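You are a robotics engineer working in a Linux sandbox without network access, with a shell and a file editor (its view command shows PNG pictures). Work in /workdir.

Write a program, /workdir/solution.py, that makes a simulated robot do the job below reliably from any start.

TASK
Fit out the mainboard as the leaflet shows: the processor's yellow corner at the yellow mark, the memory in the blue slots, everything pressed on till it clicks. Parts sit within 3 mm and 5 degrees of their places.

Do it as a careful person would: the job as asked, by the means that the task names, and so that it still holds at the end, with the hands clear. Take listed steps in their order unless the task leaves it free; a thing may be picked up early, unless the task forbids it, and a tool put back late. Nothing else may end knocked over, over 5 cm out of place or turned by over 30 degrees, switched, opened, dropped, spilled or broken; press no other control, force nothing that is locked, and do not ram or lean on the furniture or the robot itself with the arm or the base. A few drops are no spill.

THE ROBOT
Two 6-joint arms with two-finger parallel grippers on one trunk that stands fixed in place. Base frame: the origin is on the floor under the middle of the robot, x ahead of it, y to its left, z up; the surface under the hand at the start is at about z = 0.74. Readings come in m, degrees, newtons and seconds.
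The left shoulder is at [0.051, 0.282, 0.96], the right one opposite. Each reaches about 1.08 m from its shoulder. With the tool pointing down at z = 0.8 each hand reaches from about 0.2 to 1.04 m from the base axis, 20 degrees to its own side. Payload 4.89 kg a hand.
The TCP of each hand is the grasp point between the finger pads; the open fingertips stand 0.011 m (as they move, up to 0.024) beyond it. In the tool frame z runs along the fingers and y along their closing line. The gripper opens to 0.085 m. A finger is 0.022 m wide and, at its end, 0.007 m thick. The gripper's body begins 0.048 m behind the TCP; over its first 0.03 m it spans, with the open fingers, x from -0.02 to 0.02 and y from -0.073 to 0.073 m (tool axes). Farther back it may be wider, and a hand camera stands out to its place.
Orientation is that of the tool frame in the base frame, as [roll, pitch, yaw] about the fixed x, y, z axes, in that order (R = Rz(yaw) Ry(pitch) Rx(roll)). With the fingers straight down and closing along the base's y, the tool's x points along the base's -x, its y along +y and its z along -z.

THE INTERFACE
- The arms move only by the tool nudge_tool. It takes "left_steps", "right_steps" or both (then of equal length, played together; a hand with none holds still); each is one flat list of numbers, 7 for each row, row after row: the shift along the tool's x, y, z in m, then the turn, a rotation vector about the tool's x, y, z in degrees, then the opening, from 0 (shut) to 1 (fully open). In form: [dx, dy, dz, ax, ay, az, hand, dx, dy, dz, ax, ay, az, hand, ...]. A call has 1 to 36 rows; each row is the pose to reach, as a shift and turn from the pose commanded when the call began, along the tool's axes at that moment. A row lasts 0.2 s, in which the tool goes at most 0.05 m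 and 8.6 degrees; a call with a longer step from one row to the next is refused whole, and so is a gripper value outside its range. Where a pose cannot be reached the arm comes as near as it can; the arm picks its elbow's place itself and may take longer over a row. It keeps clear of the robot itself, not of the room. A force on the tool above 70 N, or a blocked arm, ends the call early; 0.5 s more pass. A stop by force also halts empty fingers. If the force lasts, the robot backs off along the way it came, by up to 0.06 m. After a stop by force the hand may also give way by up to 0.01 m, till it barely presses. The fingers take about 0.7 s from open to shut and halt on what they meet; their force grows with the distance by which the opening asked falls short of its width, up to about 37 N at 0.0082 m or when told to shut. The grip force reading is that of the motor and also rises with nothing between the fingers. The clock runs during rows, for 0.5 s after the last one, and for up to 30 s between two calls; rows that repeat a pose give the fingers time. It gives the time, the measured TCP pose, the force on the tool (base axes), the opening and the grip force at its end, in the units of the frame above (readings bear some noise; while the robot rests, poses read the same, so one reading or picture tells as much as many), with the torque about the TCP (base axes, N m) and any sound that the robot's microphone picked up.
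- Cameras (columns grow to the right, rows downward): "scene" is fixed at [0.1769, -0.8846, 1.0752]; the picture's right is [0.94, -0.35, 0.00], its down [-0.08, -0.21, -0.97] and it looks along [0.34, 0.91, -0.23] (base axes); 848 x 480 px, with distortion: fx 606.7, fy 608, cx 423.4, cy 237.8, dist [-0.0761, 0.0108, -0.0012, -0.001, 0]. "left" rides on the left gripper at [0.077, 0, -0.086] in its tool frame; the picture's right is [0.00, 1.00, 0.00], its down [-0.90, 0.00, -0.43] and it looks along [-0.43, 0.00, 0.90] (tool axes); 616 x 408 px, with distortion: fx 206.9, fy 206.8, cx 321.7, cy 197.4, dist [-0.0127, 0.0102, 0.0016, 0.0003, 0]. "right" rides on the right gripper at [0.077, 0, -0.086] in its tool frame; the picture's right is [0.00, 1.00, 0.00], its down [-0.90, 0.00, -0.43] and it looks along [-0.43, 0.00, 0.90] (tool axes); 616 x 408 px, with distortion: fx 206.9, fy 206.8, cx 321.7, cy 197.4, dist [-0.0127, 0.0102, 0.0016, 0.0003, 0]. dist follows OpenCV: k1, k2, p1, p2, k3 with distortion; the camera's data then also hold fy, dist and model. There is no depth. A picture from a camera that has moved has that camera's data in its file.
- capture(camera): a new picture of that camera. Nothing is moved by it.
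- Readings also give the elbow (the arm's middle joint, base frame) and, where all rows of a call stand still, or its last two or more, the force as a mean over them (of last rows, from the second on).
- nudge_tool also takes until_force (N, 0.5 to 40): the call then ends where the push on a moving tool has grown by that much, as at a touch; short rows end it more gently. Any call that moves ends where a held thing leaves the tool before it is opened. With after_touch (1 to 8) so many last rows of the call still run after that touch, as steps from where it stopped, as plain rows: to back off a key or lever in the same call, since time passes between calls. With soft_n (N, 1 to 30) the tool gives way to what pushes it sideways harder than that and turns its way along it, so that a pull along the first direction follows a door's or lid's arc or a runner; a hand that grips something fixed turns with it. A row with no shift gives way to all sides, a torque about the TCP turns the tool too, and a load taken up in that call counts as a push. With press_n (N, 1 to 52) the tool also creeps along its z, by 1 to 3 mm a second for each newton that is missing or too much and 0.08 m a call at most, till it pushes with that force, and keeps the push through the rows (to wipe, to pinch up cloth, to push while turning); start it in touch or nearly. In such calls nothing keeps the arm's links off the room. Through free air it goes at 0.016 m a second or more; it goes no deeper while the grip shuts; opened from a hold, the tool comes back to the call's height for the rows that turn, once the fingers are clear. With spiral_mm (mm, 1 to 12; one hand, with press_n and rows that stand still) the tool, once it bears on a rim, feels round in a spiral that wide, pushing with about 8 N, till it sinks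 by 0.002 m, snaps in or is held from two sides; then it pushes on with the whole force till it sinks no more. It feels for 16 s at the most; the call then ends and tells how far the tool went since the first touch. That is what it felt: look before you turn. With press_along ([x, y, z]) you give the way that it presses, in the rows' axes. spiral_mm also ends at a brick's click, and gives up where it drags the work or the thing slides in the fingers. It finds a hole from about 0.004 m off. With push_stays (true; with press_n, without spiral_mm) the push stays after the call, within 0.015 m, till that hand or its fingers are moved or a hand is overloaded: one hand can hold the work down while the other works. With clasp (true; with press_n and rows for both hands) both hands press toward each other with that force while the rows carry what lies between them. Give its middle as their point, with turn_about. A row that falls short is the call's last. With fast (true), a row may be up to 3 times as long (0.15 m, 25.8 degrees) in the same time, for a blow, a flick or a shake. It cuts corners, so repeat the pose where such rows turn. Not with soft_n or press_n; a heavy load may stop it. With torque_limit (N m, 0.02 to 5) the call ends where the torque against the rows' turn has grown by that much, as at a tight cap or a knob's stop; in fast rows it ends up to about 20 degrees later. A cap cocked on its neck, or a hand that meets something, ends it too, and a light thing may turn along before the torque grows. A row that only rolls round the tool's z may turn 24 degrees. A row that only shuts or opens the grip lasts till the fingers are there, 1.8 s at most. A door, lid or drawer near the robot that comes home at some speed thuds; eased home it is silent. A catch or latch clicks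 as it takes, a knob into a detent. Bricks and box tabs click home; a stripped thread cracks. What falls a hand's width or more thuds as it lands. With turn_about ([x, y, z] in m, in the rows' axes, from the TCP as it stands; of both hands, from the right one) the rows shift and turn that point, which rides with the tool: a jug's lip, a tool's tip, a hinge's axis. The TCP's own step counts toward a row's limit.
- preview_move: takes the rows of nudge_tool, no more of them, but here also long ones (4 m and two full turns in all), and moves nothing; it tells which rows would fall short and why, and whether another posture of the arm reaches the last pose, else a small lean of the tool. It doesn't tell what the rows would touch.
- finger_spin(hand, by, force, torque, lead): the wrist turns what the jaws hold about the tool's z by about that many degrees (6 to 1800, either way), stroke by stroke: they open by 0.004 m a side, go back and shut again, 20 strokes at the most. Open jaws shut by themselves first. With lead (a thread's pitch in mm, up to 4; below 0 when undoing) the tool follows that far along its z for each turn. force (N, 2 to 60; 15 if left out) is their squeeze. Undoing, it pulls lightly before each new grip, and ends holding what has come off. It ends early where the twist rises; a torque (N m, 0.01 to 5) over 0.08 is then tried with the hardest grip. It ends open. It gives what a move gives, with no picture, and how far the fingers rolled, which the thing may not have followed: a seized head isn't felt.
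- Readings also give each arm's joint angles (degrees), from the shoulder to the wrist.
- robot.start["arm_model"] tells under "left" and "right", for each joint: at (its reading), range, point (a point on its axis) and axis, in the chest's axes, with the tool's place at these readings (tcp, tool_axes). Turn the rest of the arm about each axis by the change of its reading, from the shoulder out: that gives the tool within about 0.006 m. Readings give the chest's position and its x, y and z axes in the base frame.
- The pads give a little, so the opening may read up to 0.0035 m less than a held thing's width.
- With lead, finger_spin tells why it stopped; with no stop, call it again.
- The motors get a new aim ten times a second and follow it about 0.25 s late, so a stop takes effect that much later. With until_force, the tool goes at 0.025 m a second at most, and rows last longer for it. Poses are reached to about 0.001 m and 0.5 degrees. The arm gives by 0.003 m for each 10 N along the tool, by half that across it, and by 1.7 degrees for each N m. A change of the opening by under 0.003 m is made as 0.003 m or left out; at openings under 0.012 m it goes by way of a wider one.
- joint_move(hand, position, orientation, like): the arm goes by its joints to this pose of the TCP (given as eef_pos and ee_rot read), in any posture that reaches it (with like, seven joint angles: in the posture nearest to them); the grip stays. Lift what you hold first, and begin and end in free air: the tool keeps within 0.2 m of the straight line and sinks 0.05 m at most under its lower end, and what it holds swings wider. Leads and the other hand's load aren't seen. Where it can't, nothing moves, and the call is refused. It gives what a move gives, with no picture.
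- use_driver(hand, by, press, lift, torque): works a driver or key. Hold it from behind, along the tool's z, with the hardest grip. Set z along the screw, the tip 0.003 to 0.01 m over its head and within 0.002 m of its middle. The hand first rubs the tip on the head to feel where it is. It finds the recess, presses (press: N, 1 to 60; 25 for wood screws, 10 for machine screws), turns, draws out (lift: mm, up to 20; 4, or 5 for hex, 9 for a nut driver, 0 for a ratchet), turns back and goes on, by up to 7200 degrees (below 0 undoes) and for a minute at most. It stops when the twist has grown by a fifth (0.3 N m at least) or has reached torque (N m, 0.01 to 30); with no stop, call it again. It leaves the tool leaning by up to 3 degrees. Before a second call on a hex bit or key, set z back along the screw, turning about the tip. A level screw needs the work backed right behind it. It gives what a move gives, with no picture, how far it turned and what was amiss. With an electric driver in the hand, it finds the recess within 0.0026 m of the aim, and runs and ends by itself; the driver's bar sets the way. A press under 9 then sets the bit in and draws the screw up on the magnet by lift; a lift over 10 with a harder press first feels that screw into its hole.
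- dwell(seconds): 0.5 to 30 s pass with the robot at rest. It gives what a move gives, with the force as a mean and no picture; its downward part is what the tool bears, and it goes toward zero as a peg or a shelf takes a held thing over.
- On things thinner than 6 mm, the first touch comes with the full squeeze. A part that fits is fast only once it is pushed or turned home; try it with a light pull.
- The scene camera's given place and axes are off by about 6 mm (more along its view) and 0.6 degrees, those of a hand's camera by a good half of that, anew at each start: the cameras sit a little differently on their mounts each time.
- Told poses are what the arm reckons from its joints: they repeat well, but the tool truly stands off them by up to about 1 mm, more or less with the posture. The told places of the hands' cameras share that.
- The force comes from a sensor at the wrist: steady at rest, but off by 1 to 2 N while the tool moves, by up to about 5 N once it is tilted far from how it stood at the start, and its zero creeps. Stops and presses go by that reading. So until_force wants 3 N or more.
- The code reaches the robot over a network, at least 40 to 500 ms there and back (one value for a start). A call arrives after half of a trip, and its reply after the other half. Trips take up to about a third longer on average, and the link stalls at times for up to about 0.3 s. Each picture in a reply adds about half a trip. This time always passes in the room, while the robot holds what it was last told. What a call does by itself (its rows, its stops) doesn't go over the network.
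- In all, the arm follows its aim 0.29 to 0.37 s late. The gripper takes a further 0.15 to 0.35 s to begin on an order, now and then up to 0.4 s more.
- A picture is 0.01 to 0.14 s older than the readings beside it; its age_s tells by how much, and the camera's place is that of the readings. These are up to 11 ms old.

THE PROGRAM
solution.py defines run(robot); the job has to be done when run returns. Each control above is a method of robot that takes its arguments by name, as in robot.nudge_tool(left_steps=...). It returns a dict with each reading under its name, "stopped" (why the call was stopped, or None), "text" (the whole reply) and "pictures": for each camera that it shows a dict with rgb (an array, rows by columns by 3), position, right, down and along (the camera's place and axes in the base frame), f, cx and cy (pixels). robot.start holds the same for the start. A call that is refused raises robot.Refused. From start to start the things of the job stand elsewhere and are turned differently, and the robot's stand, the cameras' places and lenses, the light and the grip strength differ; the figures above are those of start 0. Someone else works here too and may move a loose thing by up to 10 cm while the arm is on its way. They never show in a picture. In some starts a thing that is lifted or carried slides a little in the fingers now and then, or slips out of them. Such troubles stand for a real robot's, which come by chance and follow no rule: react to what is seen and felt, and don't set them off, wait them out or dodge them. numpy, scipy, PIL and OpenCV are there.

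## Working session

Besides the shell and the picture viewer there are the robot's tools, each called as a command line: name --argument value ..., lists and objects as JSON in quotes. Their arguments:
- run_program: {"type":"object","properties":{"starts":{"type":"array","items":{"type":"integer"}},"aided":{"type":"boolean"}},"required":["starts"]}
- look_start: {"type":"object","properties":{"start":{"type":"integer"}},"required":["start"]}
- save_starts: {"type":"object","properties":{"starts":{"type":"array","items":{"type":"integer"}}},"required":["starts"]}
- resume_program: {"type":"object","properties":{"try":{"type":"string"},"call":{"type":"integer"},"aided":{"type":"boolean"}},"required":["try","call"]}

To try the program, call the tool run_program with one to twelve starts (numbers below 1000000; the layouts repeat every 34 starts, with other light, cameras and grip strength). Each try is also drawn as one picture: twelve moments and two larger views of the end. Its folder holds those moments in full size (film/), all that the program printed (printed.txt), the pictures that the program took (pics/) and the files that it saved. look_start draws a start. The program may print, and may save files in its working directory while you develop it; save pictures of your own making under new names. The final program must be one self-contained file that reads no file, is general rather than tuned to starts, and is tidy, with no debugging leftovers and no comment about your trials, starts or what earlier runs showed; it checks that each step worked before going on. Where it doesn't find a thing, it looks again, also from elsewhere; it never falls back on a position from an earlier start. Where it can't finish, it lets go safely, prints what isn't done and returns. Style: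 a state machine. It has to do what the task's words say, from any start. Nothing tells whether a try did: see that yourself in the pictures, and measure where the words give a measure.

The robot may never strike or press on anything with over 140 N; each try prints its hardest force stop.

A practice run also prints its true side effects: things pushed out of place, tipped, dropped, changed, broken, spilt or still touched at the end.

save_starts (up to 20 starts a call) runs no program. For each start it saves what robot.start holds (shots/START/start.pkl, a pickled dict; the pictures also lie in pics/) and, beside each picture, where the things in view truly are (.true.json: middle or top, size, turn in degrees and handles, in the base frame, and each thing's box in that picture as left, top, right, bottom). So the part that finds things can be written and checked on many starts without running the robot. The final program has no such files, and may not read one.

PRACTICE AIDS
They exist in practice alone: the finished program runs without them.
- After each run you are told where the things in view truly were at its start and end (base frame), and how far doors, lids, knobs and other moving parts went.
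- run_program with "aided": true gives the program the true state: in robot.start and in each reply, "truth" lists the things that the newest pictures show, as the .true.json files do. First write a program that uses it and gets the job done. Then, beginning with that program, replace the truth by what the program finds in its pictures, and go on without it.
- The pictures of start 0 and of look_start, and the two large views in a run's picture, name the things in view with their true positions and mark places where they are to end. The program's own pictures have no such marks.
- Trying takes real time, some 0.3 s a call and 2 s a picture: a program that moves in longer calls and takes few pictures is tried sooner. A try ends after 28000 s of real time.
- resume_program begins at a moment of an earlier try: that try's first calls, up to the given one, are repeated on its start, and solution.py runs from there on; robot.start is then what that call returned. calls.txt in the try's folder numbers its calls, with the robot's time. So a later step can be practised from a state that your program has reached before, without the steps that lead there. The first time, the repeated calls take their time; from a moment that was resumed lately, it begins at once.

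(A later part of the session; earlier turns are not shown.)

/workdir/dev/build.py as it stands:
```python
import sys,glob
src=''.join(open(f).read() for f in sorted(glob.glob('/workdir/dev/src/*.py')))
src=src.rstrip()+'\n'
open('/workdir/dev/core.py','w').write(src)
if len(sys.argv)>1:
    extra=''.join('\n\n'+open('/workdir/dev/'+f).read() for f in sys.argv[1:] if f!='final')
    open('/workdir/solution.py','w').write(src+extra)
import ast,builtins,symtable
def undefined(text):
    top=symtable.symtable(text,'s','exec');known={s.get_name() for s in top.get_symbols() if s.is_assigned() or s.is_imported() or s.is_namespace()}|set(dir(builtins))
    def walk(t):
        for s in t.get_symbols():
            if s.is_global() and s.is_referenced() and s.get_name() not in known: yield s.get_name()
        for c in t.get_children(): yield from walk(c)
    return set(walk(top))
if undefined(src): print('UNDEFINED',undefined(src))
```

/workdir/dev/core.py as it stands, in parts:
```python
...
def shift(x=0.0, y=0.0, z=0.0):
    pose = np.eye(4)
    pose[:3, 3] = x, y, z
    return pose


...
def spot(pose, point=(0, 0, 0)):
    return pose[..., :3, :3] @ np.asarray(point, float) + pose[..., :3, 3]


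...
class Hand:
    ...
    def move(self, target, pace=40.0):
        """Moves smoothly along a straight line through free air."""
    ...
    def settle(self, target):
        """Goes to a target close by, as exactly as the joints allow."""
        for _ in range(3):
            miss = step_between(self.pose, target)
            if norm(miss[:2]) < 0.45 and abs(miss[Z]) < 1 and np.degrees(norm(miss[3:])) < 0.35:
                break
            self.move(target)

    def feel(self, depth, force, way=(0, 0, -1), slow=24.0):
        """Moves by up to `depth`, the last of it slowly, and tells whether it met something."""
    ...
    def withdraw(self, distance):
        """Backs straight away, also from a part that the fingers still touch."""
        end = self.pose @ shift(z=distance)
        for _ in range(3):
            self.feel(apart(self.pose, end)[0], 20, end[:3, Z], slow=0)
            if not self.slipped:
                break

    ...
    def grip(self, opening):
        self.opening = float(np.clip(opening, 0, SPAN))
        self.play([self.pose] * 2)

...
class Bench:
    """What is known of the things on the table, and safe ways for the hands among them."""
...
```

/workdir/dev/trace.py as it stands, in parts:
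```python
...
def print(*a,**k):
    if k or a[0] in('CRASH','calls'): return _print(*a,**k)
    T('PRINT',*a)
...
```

```bash
cd /workdir; cat dev/src/b1_models.py; cat dev/src/d_hand.py
```

```text
# ----------------------------------------------------------------------------------- models

CORNERS = list(product((1, -1), (1, -1)))
BOARD_HEIGHT = 19.6
SOCKET_X = 35

# The board's frame lies in the middle of its top face, with the ports toward +y.
BOARD = Shape(
    box(122, 122, (-1.6, 0), 'green'), box(137, 137, (-BOARD_HEIGHT, -9.6), 'metal'),
    box(about(SOCKET_X, 21.5), 21.5, (0, 2.9), 'black'),
    box(about(SOCKET_X, 16.5), 16.5, (0, 3), 'gold'),
    *[box(about(112 * i, 7), about(125 * j, 8), (-9.6, 3), 'red') for i, j in CORNERS],
    *[box(about(SOCKET_X + 39.5 * i, 7.5), about(39.5 * j, 7.5), (0, 13), 'black')
      for i, j in CORNERS],
    *[box(about(42, 68), about(y, 4), (0, 7), 'blue') for y in (-91, -72, 72, 91)],
    *[box(about(42, 68), about(y, 4), (0, 7), 'black') for y in (-81.5, -62.5, 62.5, 81.5)],
    *[box(about(42 + 70 * i, 2), about(77 * j, 18), (0, 13), 'white') for i, j in CORNERS],
    box(about(-50, 4.5), about(32, 46.5), (0, 11), 'black'),
    box(about(-92, 4.5), about(66, 14.5), (0, 11), 'white'),
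    box(about(-104, 5.5), about(18, 10.5), (0, 7), 'red'),
    box(about(-78, 20.7), about(-84, 20.7), (0, 6), 'plain'),
    box(about(104, 9.7), 52, (0, 6), 'plain'), box((86, 93), 40, (0, 8), 'black'),
    box((18, 70), (-118, -108), (0, 13), 'plain'),
    box((-7, 15), (102, 122), (0, 31.6), 'plain'), box((22, 74), (102, 122), (0, 27.6), 'plain'),
    box((81, 111), (102, 122), (0, 15.6), 'plain'),
    drum(12.5, (0, 3.5), 'black', -100, -22, sides=8),
    *[drum(3.5, (0, 8), 'metal', x, y, sides=4) for x, y in [
        (-110, 47), (-69, -48), (-37, -30), (-37, -41), (-64, 89), (-64, 99), (-92, -113),
        (-51, -112), (-40, -112)]])


def leaflet_patch(corners, depths, tone):
    flat = prism(corners, depths, tone, axis=X)
    return flat._replace(corners=carry(shift(z=5) @ turn('y', 29), flat.corners))


LEAFLET = Shape(leaflet_patch([(-219, 0), (219, 0), (226, 312), (-226, 312)], (-5, 9), 'light'),
                box((2, 180), 216, (0, 3), 'light'))
# The leaflet's lowest row of pictures, by which it is recognised.
LEAFLET_FOOT = Shape(
    leaflet_patch([(-216, 0), (110, 0), (110, 96), (-216, 96)], (0, 6), 'light'),
    leaflet_patch([(74, 31), (45, 86), (-26, 66), (1, 10)], (-0.2, 0), 'dark'),
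    leaflet_patch([(-93, 9), (-93, 79), (-166, 79), (-166, 9)], (-0.2, 0), 'dark'))

# A grip pinches its frame's origin along the frame's y, with the fingertips `depth` beyond it.
Grip = namedtuple('Grip', 'frame width depth')
CROSSWISE = turn('z', 90)
FLATWISE = turn('x', 90)


@dataclass(eq=False)
class Kind:
    """A sort of part; its frame lies at its foot and, once it is seated, parallel to the board's."""

    name: str
    shape: Shape
    seats: list              # where the parts of this kind go, in the board's frame
    grips: list              # the best first
    quality: float           # the least quality of a fit by which it counts as seen
    rim: float               # height over the seat at which it meets the seat's rim
    catch: float             # height at which it rests, or is let go, once it has entered
    symmetry: int = 1        # how many turns about z leave it the same
    lookalikes: int = 1      # how many turns leave it the same but for marks and fins
    reversible: bool = False  # whether it has the same outline upside down
    fins: float = 0.0        # the pitch of the fins that run along its x, if it has any
    badge: tuple = None      # a line along one of its sides, the first half of which is light
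    spread: float = 55.0     # from how far aside it is looked at
    aliases: tuple = (shift(),)    # shifts under which it looks much the same
    stands: bool = True      # whether it stands upright on the bare table
    clicks: bool = True
    sunken: bool = False     # whether its seat leaves no room for the fingers
    crowded: bool = False    # whether opening fingers may push its seated neighbour aslant
    slack: float = 8.0       # how much wider the fingers open to let it go
    push_at: tuple = ((0, 0),)
    crest: np.ndarray = None    # the top edge, along this frame's x, of one that has play in its slot
    leaning: Shape = None    # what is seen of it when it leans steeply and mirrors the ground

    @cached_property
    def turns(self):
        return np.array([turn('z', 360 * k / self.symmetry) for k in range(self.symmetry)])

    def may_rest(self, pose):
        """A disc does not stay on its edge."""
        return not self.leaning or abs(pose[Z, Z]) > 0.3

    def guise(self, pose):
        """The shape by which it is recognised in a pose, and that shape's pose."""
        if self.leaning and 0.15 < abs(pose[Z, Z]) < 0.8:
            return self.leaning, pose @ turn('z', np.degrees(np.arctan2(-pose[Z, X], pose[Z, Y])))
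        return self.shape, pose


PROCESSOR = Kind(
    'processor',
    Shape(box(18.75, 18.75, (0, 1.2), 'green'), box(16, 16, (1.2, 4.4), 'metal'),
          prism([(-15.6, 15.6), (-15.6, 6), (-6, 15.6)], (4.4, 4.45), 'gold')),
    seats=[(SOCKET_X, 0, 3)],
    grips=[Grip(shift(z=0.6) @ way, 37.5, 5) for way in (shift(), CROSSWISE)]
    + [Grip(shift(z=2.8) @ way, 32, 1.2) for way in (shift(), CROSSWISE)],
    quality=0.33, rim=6, catch=7, lookalikes=4, clicks=False, sunken=True)

PROCESSOR_SINK = Kind(
    'processor heat sink',
    Shape(drum(16, (0, 3), 'red', sides=8), box(44, 44, (3, 6), 'grey'),
          box(29, 29, (6, 31.8), 'metal'), box(29, 29, (31.8, 32), 'plain'),
          *[drum(2.4, (2.9, 6.1), 'dark', 37.5 * i, 37.5 * j, sides=8) for i, j in CORNERS],
          *[box(about(25 * i, 3.2), about(25 * j, 3.2), (32, 33), 'black') for i, j in CORNERS]),
    seats=[(SOCKET_X, 0, 7.4)],
    grips=[Grip(shift(z=22) @ way, 58, 10) for way in (shift(), CROSSWISE)],
    quality=0.36, rim=6, catch=0, symmetry=2, lookalikes=4, fins=3, clicks=False, slack=14)

PIN = Kind(
    'push pin',
    Shape(drum(1.7, (1, 12.3), 'light', sides=10), drum(4.2, (12.3, 25), 'black', sides=14),
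          drum(6, (25, 35.6), 'black')),
    seats=[(SOCKET_X + 37.5 * i, 37.5 * j, 0.9) for i, j in CORNERS],
    grips=[Grip(shift(z=30.5), 12, 7.5), Grip(shift(z=16), 8.4, 3.5),
           Grip(shift(z=18) @ FLATWISE, 35.5, 3)],
    quality=0.36, rim=13, catch=9, symmetry=24, stands=False)

FAN = Kind(
    'cooler fan',
    Shape(prism([(30, 27.5), (27.5, 30), (-27.5, 30), (-30, 27.5), (-30, -27.5), (-27.5, -30),
                 (27.5, -30), (30, -27.5)], (0, 15), 'dark'),
          drum(10.3, (15, 15.05), 'purple'),
          *[drum(2.2, (-0.05, 15.05), 'black', 25 * i, 25 * j, sides=10) for i, j in CORNERS]),
    seats=[(SOCKET_X, 0, 39.4)],
    grips=[Grip(shift(z=7.5) @ way, 60, 5.5) for way in (shift(), CROSSWISE)],
    quality=0.36, rim=5, catch=3, lookalikes=4, reversible=True, slack=14,
    badge=((-30, -21, 7.5), (-30, 21, 7.5)), spread=110)

SQUARE_SINK = Kind(
    'square heat sink', Shape(box(17.5, 17.9, (0, 18), 'gold')),
    seats=[(-78, -84, 2.5)],
    grips=[Grip(shift(z=12), 36, 6), Grip(shift(z=12) @ CROSSWISE, 35, 6)],
    quality=0.26, rim=4, catch=1.5, symmetry=2, lookalikes=4, reversible=True, fins=3.85)

NARROW_SINK = Kind(
    'narrow heat sink', Shape(box(7, 22, (0, 24), 'blue')),
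    seats=[(104, -27, 2.5), (104, 27, 2.5)],
    grips=[Grip(shift(z=17) @ CROSSWISE, 14, 6), Grip(shift(z=14), 44, 5),
           Grip(shift(z=12) @ FLATWISE, 24, 4)],
    quality=0.26, rim=4, catch=1.5, symmetry=2, reversible=True, fins=3.9, slack=6)

MEMORY = Kind(
    'memory stick',
    Shape(box(66.7, 0.65, (3.5, 31.25), 'green'), box(66.7, 0.65, (0, 3.5), 'gold'),
          *[box(about(side * (13.7 + 14.2 * k), 5.6), 1.8, (9.5, 22.5), 'black')
            for side in (-1, 1) for k in range(4)],
          box((-56, -15), (-1.9, -1.8), (10.5, 21.5), 'light')),
    seats=[(42, y, 2.5) for y in (-72, -91, 72, 91)],
    grips=[Grip(shift(x, 0, 25), 3.4, 7) for x in (0, -54, 54)]
    + [Grip(shift(x, 0, 15.6) @ FLATWISE, 31.25, 3) for x in (-28, 28, 0, -54, 54)],
    quality=0.26, rim=11, catch=6, lookalikes=2, stands=False, crowded=True, slack=4,
    push_at=((0, 0), (-45, 0), (45, 0)), badge=((-54, -1.9, 16), (54, -1.9, 16)),
    aliases=(shift(), shift(-14.2), shift(14.2)), crest=shift(z=31.25))

MODULE = Kind(
    'security module',
    Shape(box(0.8, 9, (9, 28), 'green'), box(3, 7.75, (0, 9), 'black'),
          box((-2.3, -0.8), 5, (13, 22), 'black'), box((0.8, 2.3), 5, (13, 22), 'black')),
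    seats=[(-104, 18, 2.3)],
    grips=[Grip(shift(z=22), 18, 8), Grip(shift(z=25) @ CROSSWISE, 1.6, 2.5),
           Grip(shift(z=4.5), 15.5, 2.5), Grip(shift(z=14) @ FLATWISE, 28, 2.5)],
    quality=0.28, rim=5, catch=2, stands=False, slack=6, crest=shift(z=28) @ CROSSWISE)

COIN = Kind(
    'coin cell', Shape(drum(10, (0.1, 3.1), 'plain'), drum(9.7, (0, 3.2), 'metal')),
    seats=[(-100, -22, 3.5)], grips=[Grip(shift(z=1.6), 20, 5.5)],
    quality=0.48, rim=5, catch=6, symmetry=24, reversible=True, sunken=True, slack=6,
    leaning=Shape(prism([spot(turn('z', angle), (10, 0, 0))[:2] for angle in range(26, 155, 16)],
                        (0.1, 3.1), 'light'), drum(9.8, (0, 3.2), 'plain')))


def bracket(y):
    return [box((-14, 1.5), (y, y + 1), (8, 80), 'metal'), box((-14, 1.5), (y, y + 11), (79, 80), 'metal')]


NETWORK_CARD = Kind(
    'network card',
    Shape(box(0.8, (-27.7, 49.3), (8, 55.5), 'blue'), box(0.8, 10, (0, 8), 'gold'),
          box((-6.8, -0.8), (-7.7, 11.8), (8, 28.5), 'black'),
          box((-14, -0.8), (30.3, 49.3), (8, 24.5), 'metal'), *bracket(49.3)),
    seats=[(-92, 66, 3.2)],
    grips=[Grip(shift(0, 6, 46) @ CROSSWISE, 1.6, 9),
           Grip(shift(0, 28, 31.5) @ CROSSWISE @ FLATWISE, 47, 4),
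           Grip(shift(0, -22, 31.5) @ CROSSWISE @ FLATWISE, 47, 4),
           Grip(shift(0, 0, 27.75) @ CROSSWISE @ FLATWISE, 55.5, 4), Grip(shift(0, 11.3, 36), 78, 4)],
    quality=0.24, rim=8.5, catch=3, stands=False, slack=11, crest=shift(z=55.5) @ CROSSWISE)

VIDEO_CARD = Kind(
    'video card',
    Shape(box(0.8, (-61.3, 84), (8, 63), 'red'), box(0.8, 42, (0, 8), 'gold'),
          box((-12.5, -0.8), (-44, 40), (8.5, 57.5), 'black'),
          box((-10, -0.8), (73, 84), (20.5, 55), 'metal'), *bracket(84)),
    seats=[(-50, 32, 3.2)],
    grips=[Grip(shift(-5.8, 2, 50) @ CROSSWISE, 13.2, 11)]
    + [Grip(shift(0, y, 31.5) @ CROSSWISE @ FLATWISE, 63, 4) for y in (-28, 3, 34)],
    quality=0.24, rim=8.5, catch=3, stands=False, slack=10, push_at=((0, 0), (0, -35), (0, 35)),
    crest=shift(z=63) @ CROSSWISE)

# The leaflet's order.
KINDS = [PROCESSOR, PROCESSOR_SINK, PIN, FAN, SQUARE_SINK, NARROW_SINK, MEMORY, MODULE, COIN,
         NETWORK_CARD, VIDEO_CARD]


@dataclass(eq=False)
class Rack:
    """A holder on the table, and the places in it at which it offers parts."""

    shape: Shape
    stock: list

    @cached_property
    def stocked(self):
        parts = [part._replace(corners=part.corners + place)
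                 for kind, place in self.stock for part in kind.shape.prisms]
        return Shape(*self.shape.prisms, *parts)


RACKS = [
    Rack(Shape(box(25, 55, (0, 3), 'dark'), box(12, about(24, 12), (3, 14), 'dark'),
               drum(6, (3, 14), 'dark', 0, -36, sides=10)),
         [(PROCESSOR, (0, 24, 14)), (COIN, (0, -36, 14))]),
    Rack(Shape(box(78, 18, (0, 16.5), 'white')), [(PIN, (x, 0, 4)) for x in (60, 20, -20, -60)]),
    Rack(Shape(box(78, 70, (0, 12), 'white')), [(MEMORY, (0, y, 4)) for y in (-56, -20, 16, 52)]),
    Rack(Shape(box(55, 85, (0, 12), 'white')),
         [(MODULE, (-30, -69, 3)), (NETWORK_CARD, (-25, 4, 4)), (VIDEO_CARD, (33, -8, 4))]),
]

# ------------------------------------------------------------------------------------ hands

# A hand's frame is the tool frame turned so that z points up and x ahead with the fingers down.
UPRIGHT = turn('y', 180)
SPAN = 85.0


class Setback(Exception):
    """A step did not go as planned."""


def fingertip(opening):
    """How far the fingertips stand beyond the TCP."""
    return np.sqrt(57.5 ** 2 - (opening / 2 - 5.5) ** 2) - 33.7


def gripper(opening):
    """The shape of a hand with its camera and wrist."""
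    return gripper_shape(round(2 * float(np.clip(opening, 0, SPAN))) / 2)


@lru_cache(None)
def gripper_shape(opening):
    inner, tip = opening / 2, -fingertip(opening)
    elbow = (62 + 0.07 * opening, 64 + 0.28 * opening)
    sections = [
        (11, [(inner, tip), (inner + 7, tip), (inner + 7, tip + 38), (inner, tip + 38)]),
        (8, [(inner + 6, tip + 5.5), (inner + 11.5, tip + 5.5), (inner + 14, tip + 12),
             (inner + 15, tip + 40), (inner + 6, tip + 40)]),
        (15, [(inner + 1, tip + 38), (inner + 16, tip + 37), (inner + 32, tip + 47), elbow,
              (elbow[0] - 8, elbow[1] + 12), (8, 80)])]
    fingers = [prism([(side * y, z) for y, z in section], (-half, half), axis=X)
               for half, section in sections for side in (1, -1)]
    return Shape(*fingers, box(20, 28, (48, 80)), drum(42, (66, 150), sides=8),
                 drum(58, (150, 300), sides=8), box((-105, 54), 20, (80, 128)))


class Hand:
    """One arm with its gripper and camera."""

    ARM_LENGTH, WRIST_OFFSET, WRIST_LINK, TOOL_LENGTH = 817.0, 134.0, 100.0, 242.0
    GIVE = 0.7    # at most so many mm for each newton

    def __init__(self, robot, side):
        self.robot, self.side = robot, side
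        self.outward = 1 if side == 'left' else -1
        base = np.add(robot.start['arm_model'][side]['point'][0], robot.start['chest position'])
        self.shoulder = base * 1000
        self.frame = np.eye(4)    # takes this arm's readings into the frame shared by both arms
        self.mount = np.eye(4)    # how the camera sits off its given place
        self.other = self.load = None
        self.table_colours, self.clicks = [], 0
        self.read(robot.start)
        self.opening = min(self.width, SPAN)

    def read(self, reply):
        position = np.multiply(reply[self.side + '_eef_pos'], 1000)
        self.reading = shift(*position) @ turn('xyz', reply[self.side + '_ee_rot']) @ UPRIGHT
        self.width = reply[self.side + '_grip_width'] * 1000
        self.force = np.array(reply[self.side + '_contact_force'])
        self.stopped = reply['stopped']
        self.slipped = 'left the tool' in str(self.stopped)

    def listen(self, reply):
        self.clicks += any(line.startswith('heard') and ('snap' in line or 'click' in line)
                           for line in reply['text'].splitlines())

    @property
    def pose(self):
        return self.frame @ self.reading

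    @property
    def body(self):
        return Body(gripper(self.width), self.pose)

    def reaches(self, pose):
        """Whether the arm can take a pose without stretching out or twisting to its limit."""
        wrist = spot(pose, (0, 0, self.TOOL_LENGTH)) - self.shoulder
        radius = np.hypot(wrist[X], wrist[Y])
        if radius < 1.5 * self.WRIST_OFFSET or abs(yaw_of(pose)) > 140:
            return False
        heading = np.arctan2(wrist[Y], wrist[X]) + self.outward * np.arcsin(self.WRIST_OFFSET / radius)
        lateral = np.array([-np.sin(heading), np.cos(heading), 0])
        link = unit(np.cross(lateral, pose[:3, Z]))
        stretch = norm(wrist - lateral * (wrist @ lateral) - self.WRIST_LINK * link)
        return (180 < stretch < self.ARM_LENGTH - 8 and link @ pose[:3, X] > -0.95
                and abs(lateral @ pose[:3, Z]) < 0.95)

    def play(self, poses, **limits):
        """Passes through poses, a row each, reckoned from where the hand stands."""
        tool, rows = inv(self.pose @ UPRIGHT), []
        for pose in poses:
            step = step_between(np.eye(4), tool @ pose @ UPRIGHT)
            rows += [*step[:3] / 1000, *np.degrees(step[3:]), self.opening / SPAN]
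        reply = self.robot.nudge_tool(**{self.side + '_steps': list(map(float, rows))}, **limits)
        self.listen(reply)
        for hand in (self, self.other):
            hand.read(reply)
        load = self.load or self.other.load
        if load and load.holder.width < 0.5:
            load.hand_to(None)
            raise Setback('it slipped out of the fingers')
        if load and self.slipped:
            load.holder.grip(0)
            raise Setback('it is slipping')

    def move(self, target, pace=40.0):
        """Moves smoothly along a straight line through free air."""
        start = self.pose
        distance, angle = apart(start, target)
        angle = max(angle, abs(yaw_of(target) - yaw_of(start)))
        cruise = int(np.ceil(max(distance / pace, angle / 7, 1)))
        if cruise > 22:
            self.move(blend(start, target, 0.5), pace)
            return self.move(target, pace)
        speeds = np.convolve(np.ones(cruise), np.ones(3 if distance > 8 or angle > 4 else 1))
        self.play([blend(start, target, share) for share in speeds.cumsum() / speeds.sum()] + [target])
        distance, angle = apart(self.pose, target)
        if self.stopped or distance > 6 or angle > 3:
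            raise Setback(self.stopped or 'the arm fell short of its aim')

    def settle(self, target):
        """Goes to a target close by, as exactly as the joints allow."""
        for _ in range(3):
            miss = step_between(self.pose, target)
            if norm(miss[:2]) < 0.45 and abs(miss[Z]) < 1 and np.degrees(norm(miss[3:])) < 0.35:
                break
            self.move(target)

    def feel(self, depth, force, way=(0, 0, -1), slow=24.0):
        """Moves by up to `depth`, the last of it slowly, and tells whether it met something."""
        start, way, brisk = self.pose, np.array(way), max(depth - slow, 0)
        depths = np.r_[np.linspace(0, brisk, int(np.ceil(brisk / 15)) + 1)[1:],
                       np.linspace(brisk, depth, int(np.ceil((depth - brisk) / 1.5)) + 1)[1:], depth]
        self.play([shift(*way * d) @ start for d in depths], until_force=force)
        if self.stopped:
            return True
        flex = depth - way @ (spot(self.pose) - spot(start))
        bearing = flex > 2 and way @ self.force < -4
        if bearing:
            self.play([shift(*-way * flex) @ self.pose] * 2)
        return bearing

    def press(self, level, forces):
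        """Presses down to a level, with one force after another, and tells whether it clicked."""
        clicks = self.clicks
        for force in forces:
            self.feel(max(spot(self.pose)[Z] - level + self.GIVE * force, 3), force, slow=36)
            if self.clicks > clicks or spot(self.pose)[Z] < level - 4:
                break
        return self.clicks > clicks

    def draw(self, height, force, twist=0):
        """Draws the load upward, gently at first, and tells whether it came free."""
        self.play([stepped(self.pose, np.array([0, 0, z, 0, 0, np.radians(twist) * min(z / 6, 1)]))
                   for z in (*range(1, 9), height / 2, height, height)], until_force=force)
        return not self.stopped

    def withdraw(self, distance):
        """Backs straight away, also from a part that the fingers still touch."""
        end = self.pose @ shift(z=distance)
        for _ in range(3):
            self.feel(apart(self.pose, end)[0], 20, end[:3, Z], slow=0)
            if not self.slipped:
                break

    def rub(self, offset, radius):
        """Slides what lies under the fingertips by an offset and then in a ring, touching lightly."""
        start = shift(z=-2.5) @ self.pose
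        end = shift(*offset) @ start
        line = [blend(start, end, share) for share in np.linspace(0, 1, 12)]
        ring = [shift(radius * np.cos(angle), radius * np.sin(angle)) @ end
                for angle in np.linspace(0, 3 * np.pi, 18)]
        self.play([start, *line, *ring, end, end, shift(z=3.5) @ end], until_force=16)

    def grip(self, opening):
        self.opening = float(np.clip(opening, 0, SPAN))
        self.play([self.pose] * 2)

    def look(self):
        reply = self.robot.capture(camera=self.side)
        self.listen(reply)
        picture = reply['pictures'][self.side]
        self.table_colours.append(table_colour(picture['rgb']))
        gains = TABLE_GREY / np.median(self.table_colours, 0)
        pose = self.frame @ camera_pose(picture) @ self.mount
        return View(picture, pose, gains, [self.body, self.other.body])


def blend(start, end, share):
    """A hand pose between two others; the yaw never passes through the back."""
    yaws = np.array([yaw_of(start), yaw_of(end)])
    leans = [step_between(turn('z', yaw), pose) for yaw, pose in zip(yaws, (start, end))]
    weights = np.array([1 - share, share])
    return stepped(turn('z', weights @ yaws), weights @ leans)


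def table_colour(rgb):
    """The commonest light colour in the half of a picture that looks down at the table."""
    colours = np.asarray(rgb, float)[:len(rgb) // 2:4, ::4].reshape(-1, 3)
    colours = colours[colours.min(1) >= np.percentile(colours.min(1), 65)]
    colour = np.median(colours, 0)
    for _ in range(4):
        distance = norm(colours - colour, axis=1)
        colour = np.median(colours[distance <= np.median(distance)], 0)
    return np.maximum(colour, 1)
```

```bash
cd /workdir; for r in runs/02[3-9]* runs/03*; do [ -f $r/trace.txt ] || continue; awk -v R=$(basename $r) '/^ *[0-9]+ +[0-9]+ == /{st=$4" "$5} st=="pick coin"&&/end cpu/{p=$0; sub(/.*truth-mine/,"",p)} st=="insert coin"&&/feel . 22/{f=$0; sub(/.*-> /,"",f); sub(/ F.*/,"",f); n=$1} st=="insert coin"&&/grip/{g=g" "$1":"$7} st=="insert coin"&&/end cpu/{e=$0; sub(/.*truth-mine/,"",e); print R, "|", p, "|", n, f, "|", g, "|", e; g=""}' $r/trace.txt; done | sed -E 's/ +/ /g; s/yaw [-0-9.]+//g; s/_start//' 
```

```text
029150 | [-0.2 1. -1.4]  tilt 1.0 | 597 True [-99.7 -22.0 28.8 y0.0 t0.4] | 598:20.4 599:26.3 | [ 0.3 0.6 -0.2]  tilt 0.0
029151 | [ 0.9 -0.8 -1.4]  tilt 38.0 | 730 True [-108.8 -24.8 28.2 y14.4 t13.6] | 731:20.7 732:25.5 | [ 0.4 -0.6 0.1]  tilt 0.0
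029152 | [-0.9 -0.6 -1.5]  tilt 47.0 | 555 True [-95.3 -22.5 30.5 y-0.9 t36.3] | 559:20.5 560:25.3 | [-0.8 -0. 0.1]  tilt 0.0
029153 | [ 0.4 -0.4 -1. ]  tilt 20.0 | 506 True [-97.7 -21.8 29.9 y0.0 t9.3] | 507:20.3 508:25.2 | [ 0.3 -0.1 -0.1]  tilt 0.0
029154 | [-0.3 0.3 -1. ]  tilt 0.0 | 551 True [-99.8 -22.0 29.1 y-30.2 t0.1] | 553:21.6 554:26.4 | [-0.7 -0.1 0.2]  tilt 0.0
029155 | [ 0.3 -0.3 -1.5]  tilt 1.0 | 536 True [-99.8 -21.9 28.6 y-0.3 t0.1] | 537:21.2 538:26.4 | [0.1 0.2 0. ]  tilt 0.0
029156 | [-0.8 -0.5 -0.9]  tilt 2.0 | 778 True [-100.7 -22.2 28.6 y-0.5 t0.3] | 782:21.2 783:26.4 | [0.1 0.2 0.5]  tilt 0.0
029159 | [-0.8 -0.3 -0.6]  tilt 2.0 | 494 True [-100.0 -22.3 28.6 y-0.2 t0.7] | 498:21.3 499:26.5 | [-56.5 -42.4 -24. ]  tilt 0.0
029159 | [-0.6 -0.3 -0.3]  tilt 5.0 | 638 True [-99.9 -22.5 28.4 y0.1 t0.1] | 639:20.5 640:25.1 | [-0.5 -0.4 -0. ]  tilt 0.0
029160 | [-0.2 0.7 -1.1]  tilt 1.0 | 494 True [-100.5 -21.9 29.2 y0.2 t0.4] | 496:20.4 497:26.5 | [0.4 0.5 0. ]  tilt 0.0
029161 | [-1. 0.3 -0.9]  tilt 2.0 | 574 True [-99.5 -21.7 29.0 y0.1 t0.2] | 578:21.1 579:25.9 | [-0.3 0.2 -0.1]  tilt 0.0
029163 | [-0.5 -0.7 -1.1]  tilt 1.0 | 494 True [-99.4 -22.2 28.8 y0.2 t0.2] | 495:20.3 496:25.5 | [-0.1 -0.8 0. ]  tilt 0.0
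031200 | [ 0.4 -0.6 -1.4]  tilt 0.0 | 528 True [-99.6 -22.0 28.6 y0.0 t0.5] | 529:20.3 530:26.4 | [-0.3 -0.4 0.2]  tilt 0.0
031201 | [-0. 0.4 -1.1]  tilt 2.0 | 469 True [-100.5 -22.7 28.9 y-0.4 t0.1] | 470:21.1 471:25.9 | [48.1 -6.4 4.5]  tilt 90.0
031202 | [-0.9 0.6 -1.5]  tilt 0.0 | 473 True [-99.9 -21.8 28.6 y-0.2 t0.2] | 477:21.6 478:26.5 | [0.1 0.5 0.2]  tilt 0.0
031203 | [-0.6 2.3 -2.1]  tilt 2.0 | 467 True [-99.3 -21.9 28.5 y-0.0 t0.3] | 471:21.2 472:26.5 | [17.8 6. -2.4]  tilt 19.0
031203 | [-0.1 1.2 -1.9]  tilt 1.0 | 542 True [-100.0 -22.0 28.4 y-30.0 t0.2] | 546:21.6 547:25.6 | [-0.2 1. -0.4]  tilt 0.0
031204 | [-1.1 0.3 -1.4]  tilt 1.0 | 659 True [-100.6 -21.6 28.7 y-0.2 t0.1] | 663:21.1 664:26.5 | [-0.1 -0.2 0.5]  tilt 0.0
031205 | [ 0.5 0.2 -0.8]  tilt 2.0 | 523 True [-99.2 -21.3 28.5 y-0.1 t0.5] | 527:20.7 528:26.0 | [ 0. -0.1 0.2]  tilt 0.0
031206 | [ 1.3 -0.8 -1.2]  tilt 1.0 | 479 True [-98.5 -21.2 28.6 y-0.6 t0.3] | 483:20.0 484:25.2 | [-0.4 -0.7 0.3]  tilt 0.0
031207 | [ 0.9 -0.6 -1.6]  tilt 1.0 | 460 True [-99.6 -22.0 28.9 y0.0 t0.2] | 461:21.2 462:26.3 | [ 0. -0.3 0. ]  tilt 0.0
031226 | [-0.2 0.6 -1.7]  tilt 1.0 | 588 True [-100.1 -21.2 28.5 y0.3 t0.4] | 592:21.3 593:26.5 | [-0.1 0.2 -0.1]  tilt 0.0
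031230 | [ 0.3 -0.7 -1.8]  tilt 0.0 | 534 True [-99.3 -21.8 28.4 y-0.1 t0.5] | 535:20.3 536:25.2 | [-0.3 -0.6 -0. ]  tilt 0.0
031232 | [-0.3 -0.4 -1.6]  tilt 2.0 | 587 True [-100.7 -22.5 28.5 y-0.3 t0.4] | 588:21.6 589:26.5 | [ 7.7 -14.8 -1.4]  tilt 22.0
031232 | [ 0.2 0.5 -1.5]  tilt 4.0 | 685 True [-100.1 -21.4 28.7 y-29.4 t0.4] | 689:20.4 690:25.6 | [ 0.7 0.2 -0.4]  tilt 0.0
031233 | [ 0.7 -0.8 -1.3]  tilt 2.0 | 468 True [-100.0 -22.4 28.8 y0.3 t0.3] | 469:20.4 470:26.4 | [ 0.3 -0.5 0.2]  tilt 0.0
```

```bash
cd /workdir; cat dev/src/g_plan.py
```

```text
# --------------------------------------------------------------------------------- planning

APPROACH = 45.0    # from how far back the fingers come straight at a part
ROOM, LEAST_GAP, GRAZING = 4.0, 0.4, -1.0    # gaps beside the fingers: ample, just enough, at a pinch
SLACKS = (22, 13, 7, 4)    # how much wider than a part the fingers may open to take it

# A grasp is the hand's pose in a part's frame; a scant one takes a thin part off the ground,
# and one that is askew meets its faces obliquely.  A stand adds the hand and the part's own pose.
Grasp = namedtuple('Grasp', 'hold width cost scant askew', defaults=[0, False, False])
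Stand = namedtuple('Stand', 'cost hand grasp pose opening')
# A part goes from a stand to its seat, to the table to be taken anew, or to a taker in the air.
# With no goal it is only fetched out into the open.
Route = namedtuple('Route', 'start goal final taker', defaults=[False, None])


@lru_cache(None)
def grasps_of(kind):
    """All the ways to hold a part: each grip, pitched, off centre and less deep."""
    grasps, part = [], [Body(kind.shape, shift())]
    for grip in kind.grips:
        best = kind.grips[0]
        lesser = 3 if abs(grip.width - best.width) > 2 else apart(grip.frame, best.frame)[0] / 6
        for flip, pitch, along, depth in product((0, 180), range(-180, 180, 15), (0, -4, 4, -8, 8),
                                                 (grip.depth, 0.6 * grip.depth, 0.5)):
            hold = (grip.frame @ turn('z', flip) @ turn('y', pitch)
                    @ shift(along, 0, fingertip(grip.width) - depth))
            if clearance(Body(gripper(grip.width + 1.5), hold), part, 1) > 0.2:
                cost = lesser + (along / 6) ** 2 + 8 * (1 - depth / grip.depth) ** 2
                grasps.append(Grasp(hold, grip.width, cost, scant=depth < 2))
    return grasps


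def askew_grasps(part):
    """Ways to get hold of a part that lies awkwardly, with the fingers closing along a level line."""
    for grip in part.kind.grips:
        pinch = part.pose @ grip.frame
        slope, heading = abs(pinch[Z, Y]), np.degrees(np.arctan2(-pinch[X, Y], pinch[Y, Y]))
        low = shift(*spot(pinch)) @ shift(z=-slope * grip.width / 2)
        for flip, skew, pitch, along, depth in product((0, 180), (0, -20, 20), range(-45, 50, 15),
                                                       (0, -8, 8), (grip.depth, 0.5, -1.5)):
            if slope < 0.77:
                width = grip.width * np.sqrt(1 - slope ** 2)
                pose = (low @ turn('ZY', (heading + flip + skew, pitch))
                        @ shift(along, 0, fingertip(width) - depth))
                cost = abs(skew) / 7 + (along / 6) ** 2 + (grip.depth - depth) / 2 + slope * width / 5
                yield Grasp(inv(part.pose) @ pose, width, cost, scant=depth < 2, askew=True)


def strain(hand, poses):
    """How awkward poses are for a hand: leaning, twisted, or over on the other hand's side."""
    across = np.maximum(-hand.outward * poses[..., Y, 3], 0)
    cost = (tilt_of(poses) / 22) ** 2 + (yaw_of(poses) / 110) ** 2 + across / 150
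    return np.where((tilt_of(poses) < 68) & (across < 300), cost, np.inf)


class Site:
    """A place at which a part is taken or left, in any one of some poses."""

    def __init__(self, poses, slacks, others, least=LEAST_GAP, approach=APPROACH):
        self.poses, self.slacks, self.others = np.array(poses), slacks, others
        self.least, self.approach = least, approach
        self.spared = []    # what only the open fingers have to keep off
        self.plunge = 0     # how much lower the hand presses the part

    def gap(self, pose, opening, spared=()):
        return clearance(Body(gripper(opening), pose), [*self.others, *spared], ROOM)

    def stand(self, hand, grasp):
        """The best way for a hand to hold the part here by a grasp, if there is one."""
        strains, best = strain(hand, self.poses @ grasp.hold), Stand(np.inf, hand, grasp, None, 0)
        for index in np.argsort(strains):
            if strains[index] >= best.cost:
                break
            at = self.poses[index] @ grasp.hold
            way = [at @ shift(z=back) for back in (0, 12, 28, self.approach)]
            way += [shift(z=up) @ way[-1] for up in (50, 100)]
            if (not all(map(hand.reaches, (at, *way[3:5])))
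                    or self.gap(shift(z=-self.plunge) @ at, grasp.width) <= self.least):
                continue
            for slack in self.slacks:
                opening = min(grasp.width + slack, SPAN)
                gap = min(self.gap(pose, opening, self.spared) for pose in way)
                cost = strains[index] + (ROOM - gap) / 2 + 8 / slack - 8 / self.slacks[0]
                if gap > self.least and cost < best.cost:
                    best = Stand(cost, hand, grasp, self.poses[index], opening)
        return best


def cheapest(holds, sites, count=1):
    """The stands at all of some sites for those pairs of hand and grasp that cost the least."""
    bounds = [grasp.cost + sum(strain(hand, site.poses @ grasp.hold).min() for site in sites)
              for hand, grasp in holds]
    ranked = []
    for index in np.argsort(bounds):
        if bounds[index] >= (ranked[-1][0] if len(ranked) == count else np.inf):
            break
        (hand, grasp), stands = holds[index], []
        for site in sites:
            stands.append(site.stand(hand, grasp))
            if stands[-1].pose is None:
                break
        else:
            ranked.append((grasp.cost + sum(stand.cost for stand in stands), stands))
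            ranked = sorted(ranked, key=itemgetter(0))[:count]
    return [stands for _, stands in ranked]


def free_patch(bench, part):
    """A bare spot of the table, among the fixtures, that both hands reach."""
    low, high = bench.extent
    probe, others = Shape(box(1, 1, (2, 120))), bench.things(part)[1:]
    spots = lattice((high - low) / 2 - 20, 15) + [*(low + high) / 2, bench.table]

    def merit(point):
        room = clearance(Body(probe, shift(*point)), others, part.kind.shape.radius + 45)
        reached = sum(hand.reaches(shift(z=130) @ shift(*point)) and hand.outward * point[Y] > -270
                      for hand in bench.hands)
        return room + 25 * reached - norm(point - spot(bench.board)) / 30

    return shift(*max(spots, key=merit))


def meeting(bench, part, giver, taker):
    """Stands in the air at which one hand can take a part over from the other, if any."""
    def side_by_side(first, second):
        still = [Body(gripper(second.width), second.hold)]
        return all(clearance(Body(gripper(first.width + slack), first.hold @ shift(z=back)),
                             still, 3) >= 2.5 for slack, back in ((0, 0), (12, 0), (12, 20), (12, 40)))

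    for spin in part.kind.turns:
        grasps = giver.grasp, taker.grasp._replace(hold=spin @ taker.grasp.hold)
        first, second = (grasp.hold[:3, Z] for grasp in grasps)
        if not (-0.72 < first @ second < 0.9 and side_by_side(*grasps) and side_by_side(*grasps[::-1])):
            continue
        up, left, attitude = unit(first + second), unit(first - second) * giver.hand.outward, shift()
        attitude[:3, :3] = np.cross(left, up), left, up
        for x, yaw in product((-60, -150), (0, 30, -30, 60, -60)):
            pose = bench.board @ shift(x, 0, 140) @ turn('z', yaw) @ attitude
            site = Site([pose @ shift(*-part.kind.shape.middle)], [12], bench.things(part),
                        approach=2 * APPROACH)
            stands = site.stand(giver.hand, grasps[0]), site.stand(taker.hand, grasps[1])
            if all(stand.cost < np.inf for stand in stands):
                return stands
    return None


def plan_route(bench, part, seat, holds):
    """The next leg of a part's way to its seat, for one of some pairs of hand and grasp."""
    kind, others = part.kind, bench.things(part)
    source = [] if part.holder else [Site(part.pose @ kind.turns, SLACKS, others)]
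    goal = Site(shift(z=kind.catch) @ seat @ kind.turns, [kind.slack], others)
    goal.plunge = 0 if kind.sunken else kind.catch
    tight = Site(goal.poses, goal.slacks, others, GRAZING)
    for stands in cheapest(holds, [tight] if part.holder else [*source, goal]):
        return Route(stands[0], stands[-1], final=True)
    if kind.stands:
        # It is set down upright or, if it is upside down, on an edge from which it tips upright.
        patch, tipping = free_patch(bench, part), [turn('zx', (spin, 75)) for spin in (0, 90, 180, 270)]
        for leans in [[shift()], tipping][:1 + (tilt_of(part.pose) > 100)]:
            poses = [patch @ turn('z', yaw) @ shift(z=-carry(lean, kind.shape.corners)[:, Z].min()) @ lean
                     for yaw, lean in product(range(0, 360, 45), leans)]
            for stands in cheapest(holds, [*source, Site(poses, [kind.slack + 6], others)]):
                return Route(stands[0], stands[-1])
    givers = [Stand(0, *holds[0], None, 0)] if part.holder else [
        stand for stand, in cheapest(holds, source, 100 if kind.stands else 40)]
    takers = [stand for hand in bench.hands
              for stand, in cheapest(list(product([hand], grasps_of(kind))), [goal], 80)]
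    pairs = [pair for pair in product(givers, takers) if pair[0].hand is not pair[1].hand]
    for giver, taker in sorted(pairs, key=lambda pair: sum(s.cost + s.grasp.cost for s in pair)):
        stands = meeting(bench, part, giver, taker)
        if stands:
            return Route(giver, stands[0], taker=stands[1])
    return Route(givers[0], None) if givers else None


def plan_fetch(body, others, holds, least=LEAST_GAP):
    """A way to fetch a body into the open by a grasp that is askew."""
    site = Site([body.pose], SLACKS, others, least)
    site.spared = [body]
    return next((Route(stand, None) for stand, in cheapest(holds, [site])), None)


def pushing_pose(hand, body, point, others):
    """Where a shut hand stands when its fingertips are on a body's top, over a point of it."""
    point = spot(body.pose, point)
    top = shift(*point[:2], max(ground(point[None] + [0, 0, 200], [body])[0], point[Z]))
    leans = shift(), turn('y', -15) @ shift(10), turn('y', 40) @ shift(-11)
    holds = [(hand, Grasp(turn('z', yaw) @ lean @ shift(z=fingertip(0)), 0, cost=yaw % 90 == 0))
             for yaw in range(0, 360, 45) for lean in leans]
    for stand, in cheapest(holds, [Site([shift(z=1) @ top], [1], others)]):
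        return top @ stand.grasp.hold
    raise Setback('the fingers cannot get at it to press it')


def ways_out(bench, part):
    """Level shifts that take a part to where the fingers get around it, the best first."""
    shape, others, (low, high) = part.kind.shape, bench.things(part), bench.extent
    holds = [(bench.nearer_hand(part.middle), grasp) for grasp in askew_grasps(part)
             if tilt_of(part.pose @ grasp.hold) < 1]

    def moved(offset):
        return Body(shape, shift(*offset) @ part.pose)

    def hindrance(offset):
        route, end = plan_fetch(moved(offset), others, holds), part.middle[:2] + offset
        start, *way = (overlap(moved(share * offset), others) for share in np.linspace(0, 1, 6))
        astray = np.maximum(low - end, end - high).clip(0).sum()
        cost = route.start.cost + route.start.grasp.cost if route else 20 - norm(offset) / 30
        return cost + 2 * max(max(way) - start, 0) + astray / 3

    ranked, lengthwise = [], unit(max((part.pose[:2, :3] * np.ptp(shape.corners, axis=0)).T, key=norm))
    for angle in range(0, 360, 30):
        offsets = np.outer((20, 40, 55, 70), turn('z', angle)[:2, :2] @ lengthwise)
        ranked.append(min((hindrance(offset), *offset) for offset in offsets))
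    return np.array(sorted(ranked))[:, 1:]


def shoves(bench, part):
    """Stands of a shut hand beside a part, each with a shift that pushes it into more open ground."""
    others, (low, high) = bench.things(part), part.body.bounds
    for offset in ways_out(bench, part):
        heading, holds = np.degrees(np.arctan2(offset[Y], offset[X])), []
        for share, aside, yaw, pitch in product((0, 0.4, 0.7), (0, -5, 5), range(0, 360, 90), (0, -20, 20)):
            level = max(low[Z], bench.table) + 1.2 + share * max(high[Z] - low[Z] - 4, 0)
            pose = (shift(*part.middle[:2], level) @ turn('z', heading) @ shift(y=aside)
                    @ turn('ZY', (yaw, pitch)) @ shift(-11 * np.sign(pitch), 0, fingertip(0)))
            while clearance(Body(gripper(0), pose), [part.body], 3) < 3:
                pose = shift(*-2 * unit(offset)) @ pose
            holds += [(hand, Grasp(pose, 0, cost=4 * share + abs(aside) / 4)) for hand in bench.hands]
        stroke = offset + 4 * unit(offset)
        sites = [Site([shift(*share * stroke)], [1], others) for share in np.linspace(0, 1, 4)]
        for stands in cheapest(holds, sites):
            yield stands[0], stroke
```

```bash
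cd /workdir; cat dev/mkresume.py; cat dev/resume.py | cut -c1-300 | head -30; cat dev/sab.py | head -50
```

```text
# python3 mkresume.py RUN CALL [only] -> resume.py: restores the bench as logged at that call
import sys,pickle
from core import *
L=pickle.load(open('/workdir/runs/%s/log.pkl'%sys.argv[1],'rb'));n=int(sys.argv[2])
l=[l for l in L if l['n']>=n][0];first=[l for l in L if l['tag']=='locate'][0];B=inv(l['board'])
open('resume.py','w').write('''
def _survey(J):
    b=J.bench;b.fixtures+=[Body(SHAPES[s],b.board@np.array(p)) for s,p in %r]
    b.parts=[Part(KINDS[k],b.board@np.array(p),None,s) for k,p,s in %r]
    J.origins={q:Body(q.kind.shape,b.board@np.array(p)) for q,p in zip(b.parts,%r)}
    J.todo=J.todo[sum(p.seated for p in b.parts):][:%s]
    J.first_views=J.overview();return State.CHOOSE
Job.survey=_survey
'''%([(s,(B@p).tolist()) for s,p in l['fixtures'][1:]],[(k,(B@p).tolist(),s) for k,p,h,s in l['parts']],[(B@p).tolist() for k,p,h,s in first['parts']],sys.argv[3] if len(sys.argv)>3 else 99))

def _survey(J):
    b=J.bench;b.fixtures+=[Body(SHAPES[s],b.board@np.array(p)) for s,p in [(1, [[0.9834450660666707, -0.18120651762318615, 0.0, 192.66149625509615], [0.18120651762318615, 0.9834450660666707, 0.0, 82.67579862121025], [0.0, 0.0, 1.0, -19.600000000000023], [0.0, 0.0, 0.0, 1.0]]), (5, [[0.99999714782483
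    b.parts=[Part(KINDS[k],b.board@np.array(p),None,s) for k,p,s in [(7, [[0.9999971478248311, 0.0023883764784837554, 0.0, -145.5274577107304], [-0.0023883764784837554, 0.9999971478248311, 0.0, 186.05881812160712], [0.0, 0.0, 0.9999999999999999, -16.600000000000023], [0.0, 0.0, 0.0, 1.0]], False), (
    J.origins={q:Body(q.kind.shape,b.board@np.array(p)) for q,p in zip(b.parts,[[[0.9999971478248311, 0.0023883764784837554, 0.0, -145.5274577107304], [-0.0023883764784837554, 0.9999971478248311, 0.0, 186.05881812160712], [0.0, 0.0, 0.9999999999999999, -16.600000000000023], [0.0, 0.0, 0.0, 1.0]], [[
    J.todo=J.todo[sum(p.seated for p in b.parts):][:1]
    J.first_views=J.overview();return State.CHOOSE
Job.survey=_survey
# dev only: lets parts fall on their way, to practise the recoveries
SAB={'done':set(),'count':None};SHARE=0.42
_play=Hand.play
def _splay(h,poses,**k):
    J=JOB[0]
    if h.load and TAG[0]=='insert' and id(h.load) not in SAB['done']:
        if 'rng' not in SAB: SAB['rng']=np.random.default_rng(int(J.bench.board[0,3]*1e4))
        r=SAB['rng'];far=norm((spot(poses[-1])-spot(h.pose))[:2])>30
        if far or r.random()<0.6:
            SAB['done'].add(id(h.load))
            if r.random()<SHARE:
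                n=int(r.integers(1,len(poses)*(0.8 if far else 1)+1));rows=[];tool=inv(h.pose@UPRIGHT);P=(list(poses)+[poses[-1]]*3)[:n+3]
                for i,pose in enumerate(P):
                    s=step_between(np.eye(4),tool@pose@UPRIGHT);rows+=[*s[:3]/1000,*np.degrees(s[3:]),0 if i<n-2 else (h.width+3)/SPAN]
                h.read(h.robot.nudge_tool(**{h.side+'_steps':list(map(float,rows))}));T('   SABOTAGE',B(h.pose))
                return _play(h,[h.pose]*3)
    return _play(h,poses,**k)
Hand.play=_splay
```

```bash
cd /workdir; sed -n 466,474p runs/031_start201/calls.txt | cut -c1-200; cat > dev/coinx.py <<'EOF'
np.set_printoptions(precision=1,suppress=True,linewidth=200)
def run(robot):
    b=Bench(robot);h=b.hands[1]
    def see(tag):
        r=robot.capture(camera='right');t=[t for t in r['truth'] if 'coin' in t['name']]
        print(tag,spot(h.pose),'w%.1f'%h.width,h.force,[(np.array(x['centre'])*1e3,x['tilt']) for x in t],[l for l in r['text'].splitlines() if l.startswith('heard')])
    see('start');h.grip(20.8);see('g1');h.grip(26);see('g2');h.withdraw(45);see('up')
EOF
python3 dev/build.py coinx.py
```

```text
466 893.6 s capture
467 894.9 s nudge_tool
468 896.0 s nudge_tool
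469 898.4 s nudge_tool
470 900.2 s nudge_tool
471 901.8 s nudge_tool
472 904.5 s nudge_tool
473 906.3 s nudge_tool
474 907.5 s nudge_tool
```

resume_program --try "031_start201" --call 469 --aided true

```text
start 201: the program ran to its end; ended at 905 s after 7 calls; force stops 0; side effects: none; picture: runs/032_start201/film.png
truly, at the start (base frame, m): processor middle [0.513, -0.249, 0.756], turned -90.0 degrees; processor heat sink middle [0.864, -0.308, 0.758], turned -161.0 degrees; coin cell middle [0.513, -0.309, 0.756], turned -90.0 degrees; push pin middle [0.623, -0.375, 0.762], turned -90.0 degrees; push pin middle [0.663, -0.375, 0.762], turned -90.0 degrees; push pin middle [0.703, -0.375, 0.762], turned -90.0 degrees; push pin middle [0.743, -0.375, 0.762], turned -90.0 degrees; cooler fan middle [0.52, -0.4, 0.747], turned -105.0 degrees; memory stick middle [0.723, 0.269, 0.76], turned -90.0 degrees; memory stick middle [0.723, 0.233, 0.76], turned -90.0 degrees; memory stick middle [0.723, 0.197, 0.76], turned -90.0 degrees; memory stick middle [0.723, 0.161, 0.76], turned -90.0 degrees; red video card middle [0.574, 0.223, 0.784], turned -90.0 degrees; blue network card middle [0.516, 0.235, 0.784], turned -90.0 degrees; security module middle [0.518, 0.147, 0.757], turned -90.0 degrees; narrow heat sink middle [0.507, 0.075, 0.752], turned 60.0 degrees
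truly, at the end (base frame, m): processor middle [0.698, -0.04, 0.765], turned -90.0 degrees; processor heat sink middle [0.698, -0.04, 0.786], turned -90.0 degrees; coin cell middle [0.6, -0.067, 0.762], turned 74.0 degrees; push pin middle [0.661, -0.077, 0.778], turned -63.0 degrees; push pin middle [0.661, -0.003, 0.778], turned -138.0 degrees; push pin middle [0.736, -0.078, 0.779], turned -127.0 degrees; push pin middle [0.736, -0.003, 0.778], turned -47.0 degrees; cooler fan middle [0.698, -0.04, 0.806], turned -90.0 degrees; memory stick middle [0.705, 0.051, 0.778], turned -90.0 degrees; memory stick middle [0.705, 0.032, 0.778], turned -90.0 degrees; memory stick middle [0.705, -0.131, 0.778], turned -90.0 degrees; memory stick middle [0.705, -0.112, 0.778], turned -90.0 degrees; red video card middle [0.574, 0.223, 0.784], turned -90.0 degrees; blue network card middle [0.516, 0.235, 0.784], turned -90.0 degrees; security module middle [0.559, -0.022, 0.776], turned -90.0 degrees; narrow heat sink middle [0.767, -0.013, 0.774], turned 90.0 degrees
start [562.5 -62.5 789.6] w20.0 [ 0.5 -0.6  2.4] [(array([563., -63., 770.]), 2)] []
g1 [562.4 -62.5 789.6] w21.1 [ 0.4 -0.9  1.8] [(array([600., -67., 762.]), 0)] []
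g2 [562.4 -62.5 789.6] w25.9 [ 0.5 -0.3  2.3] [(array([600., -67., 762.]), 0)] []
up [562.2 -62.7 834.2] w25.9 [ 1.  -0.2  1.2] [(array([600., -67., 762.]), 0)] []
```

```bash
cd /workdir; cat > dev/coinx.py <<'EOF'
np.set_printoptions(precision=1,suppress=True,linewidth=200)
def run(robot):
    b=Bench(robot);h=b.hands[1]
    def see(tag):
        r=robot.capture(camera='right');t=[t for t in r['truth'] if 'coin' in t['name']]
        print(tag,spot(h.pose),'w%.1f'%h.width,h.force,[(np.array(x['centre'])*1e3,x['tilt']) for x in t],[l for l in r['text'].splitlines() if l.startswith('heard')])
    P=h.pose
    h.move(shift(z=25)@P);h.move(shift(35,0,25)@P);see('aside');h.move(shift(z=25)@P);h.settle(shift(z=10)@P);h.feel(14,5)
    see('start');h.grip(26);see('g2');h.withdraw(45);see('up')
EOF
python3 dev/build.py coinx.py
```

```text
(no output)
```

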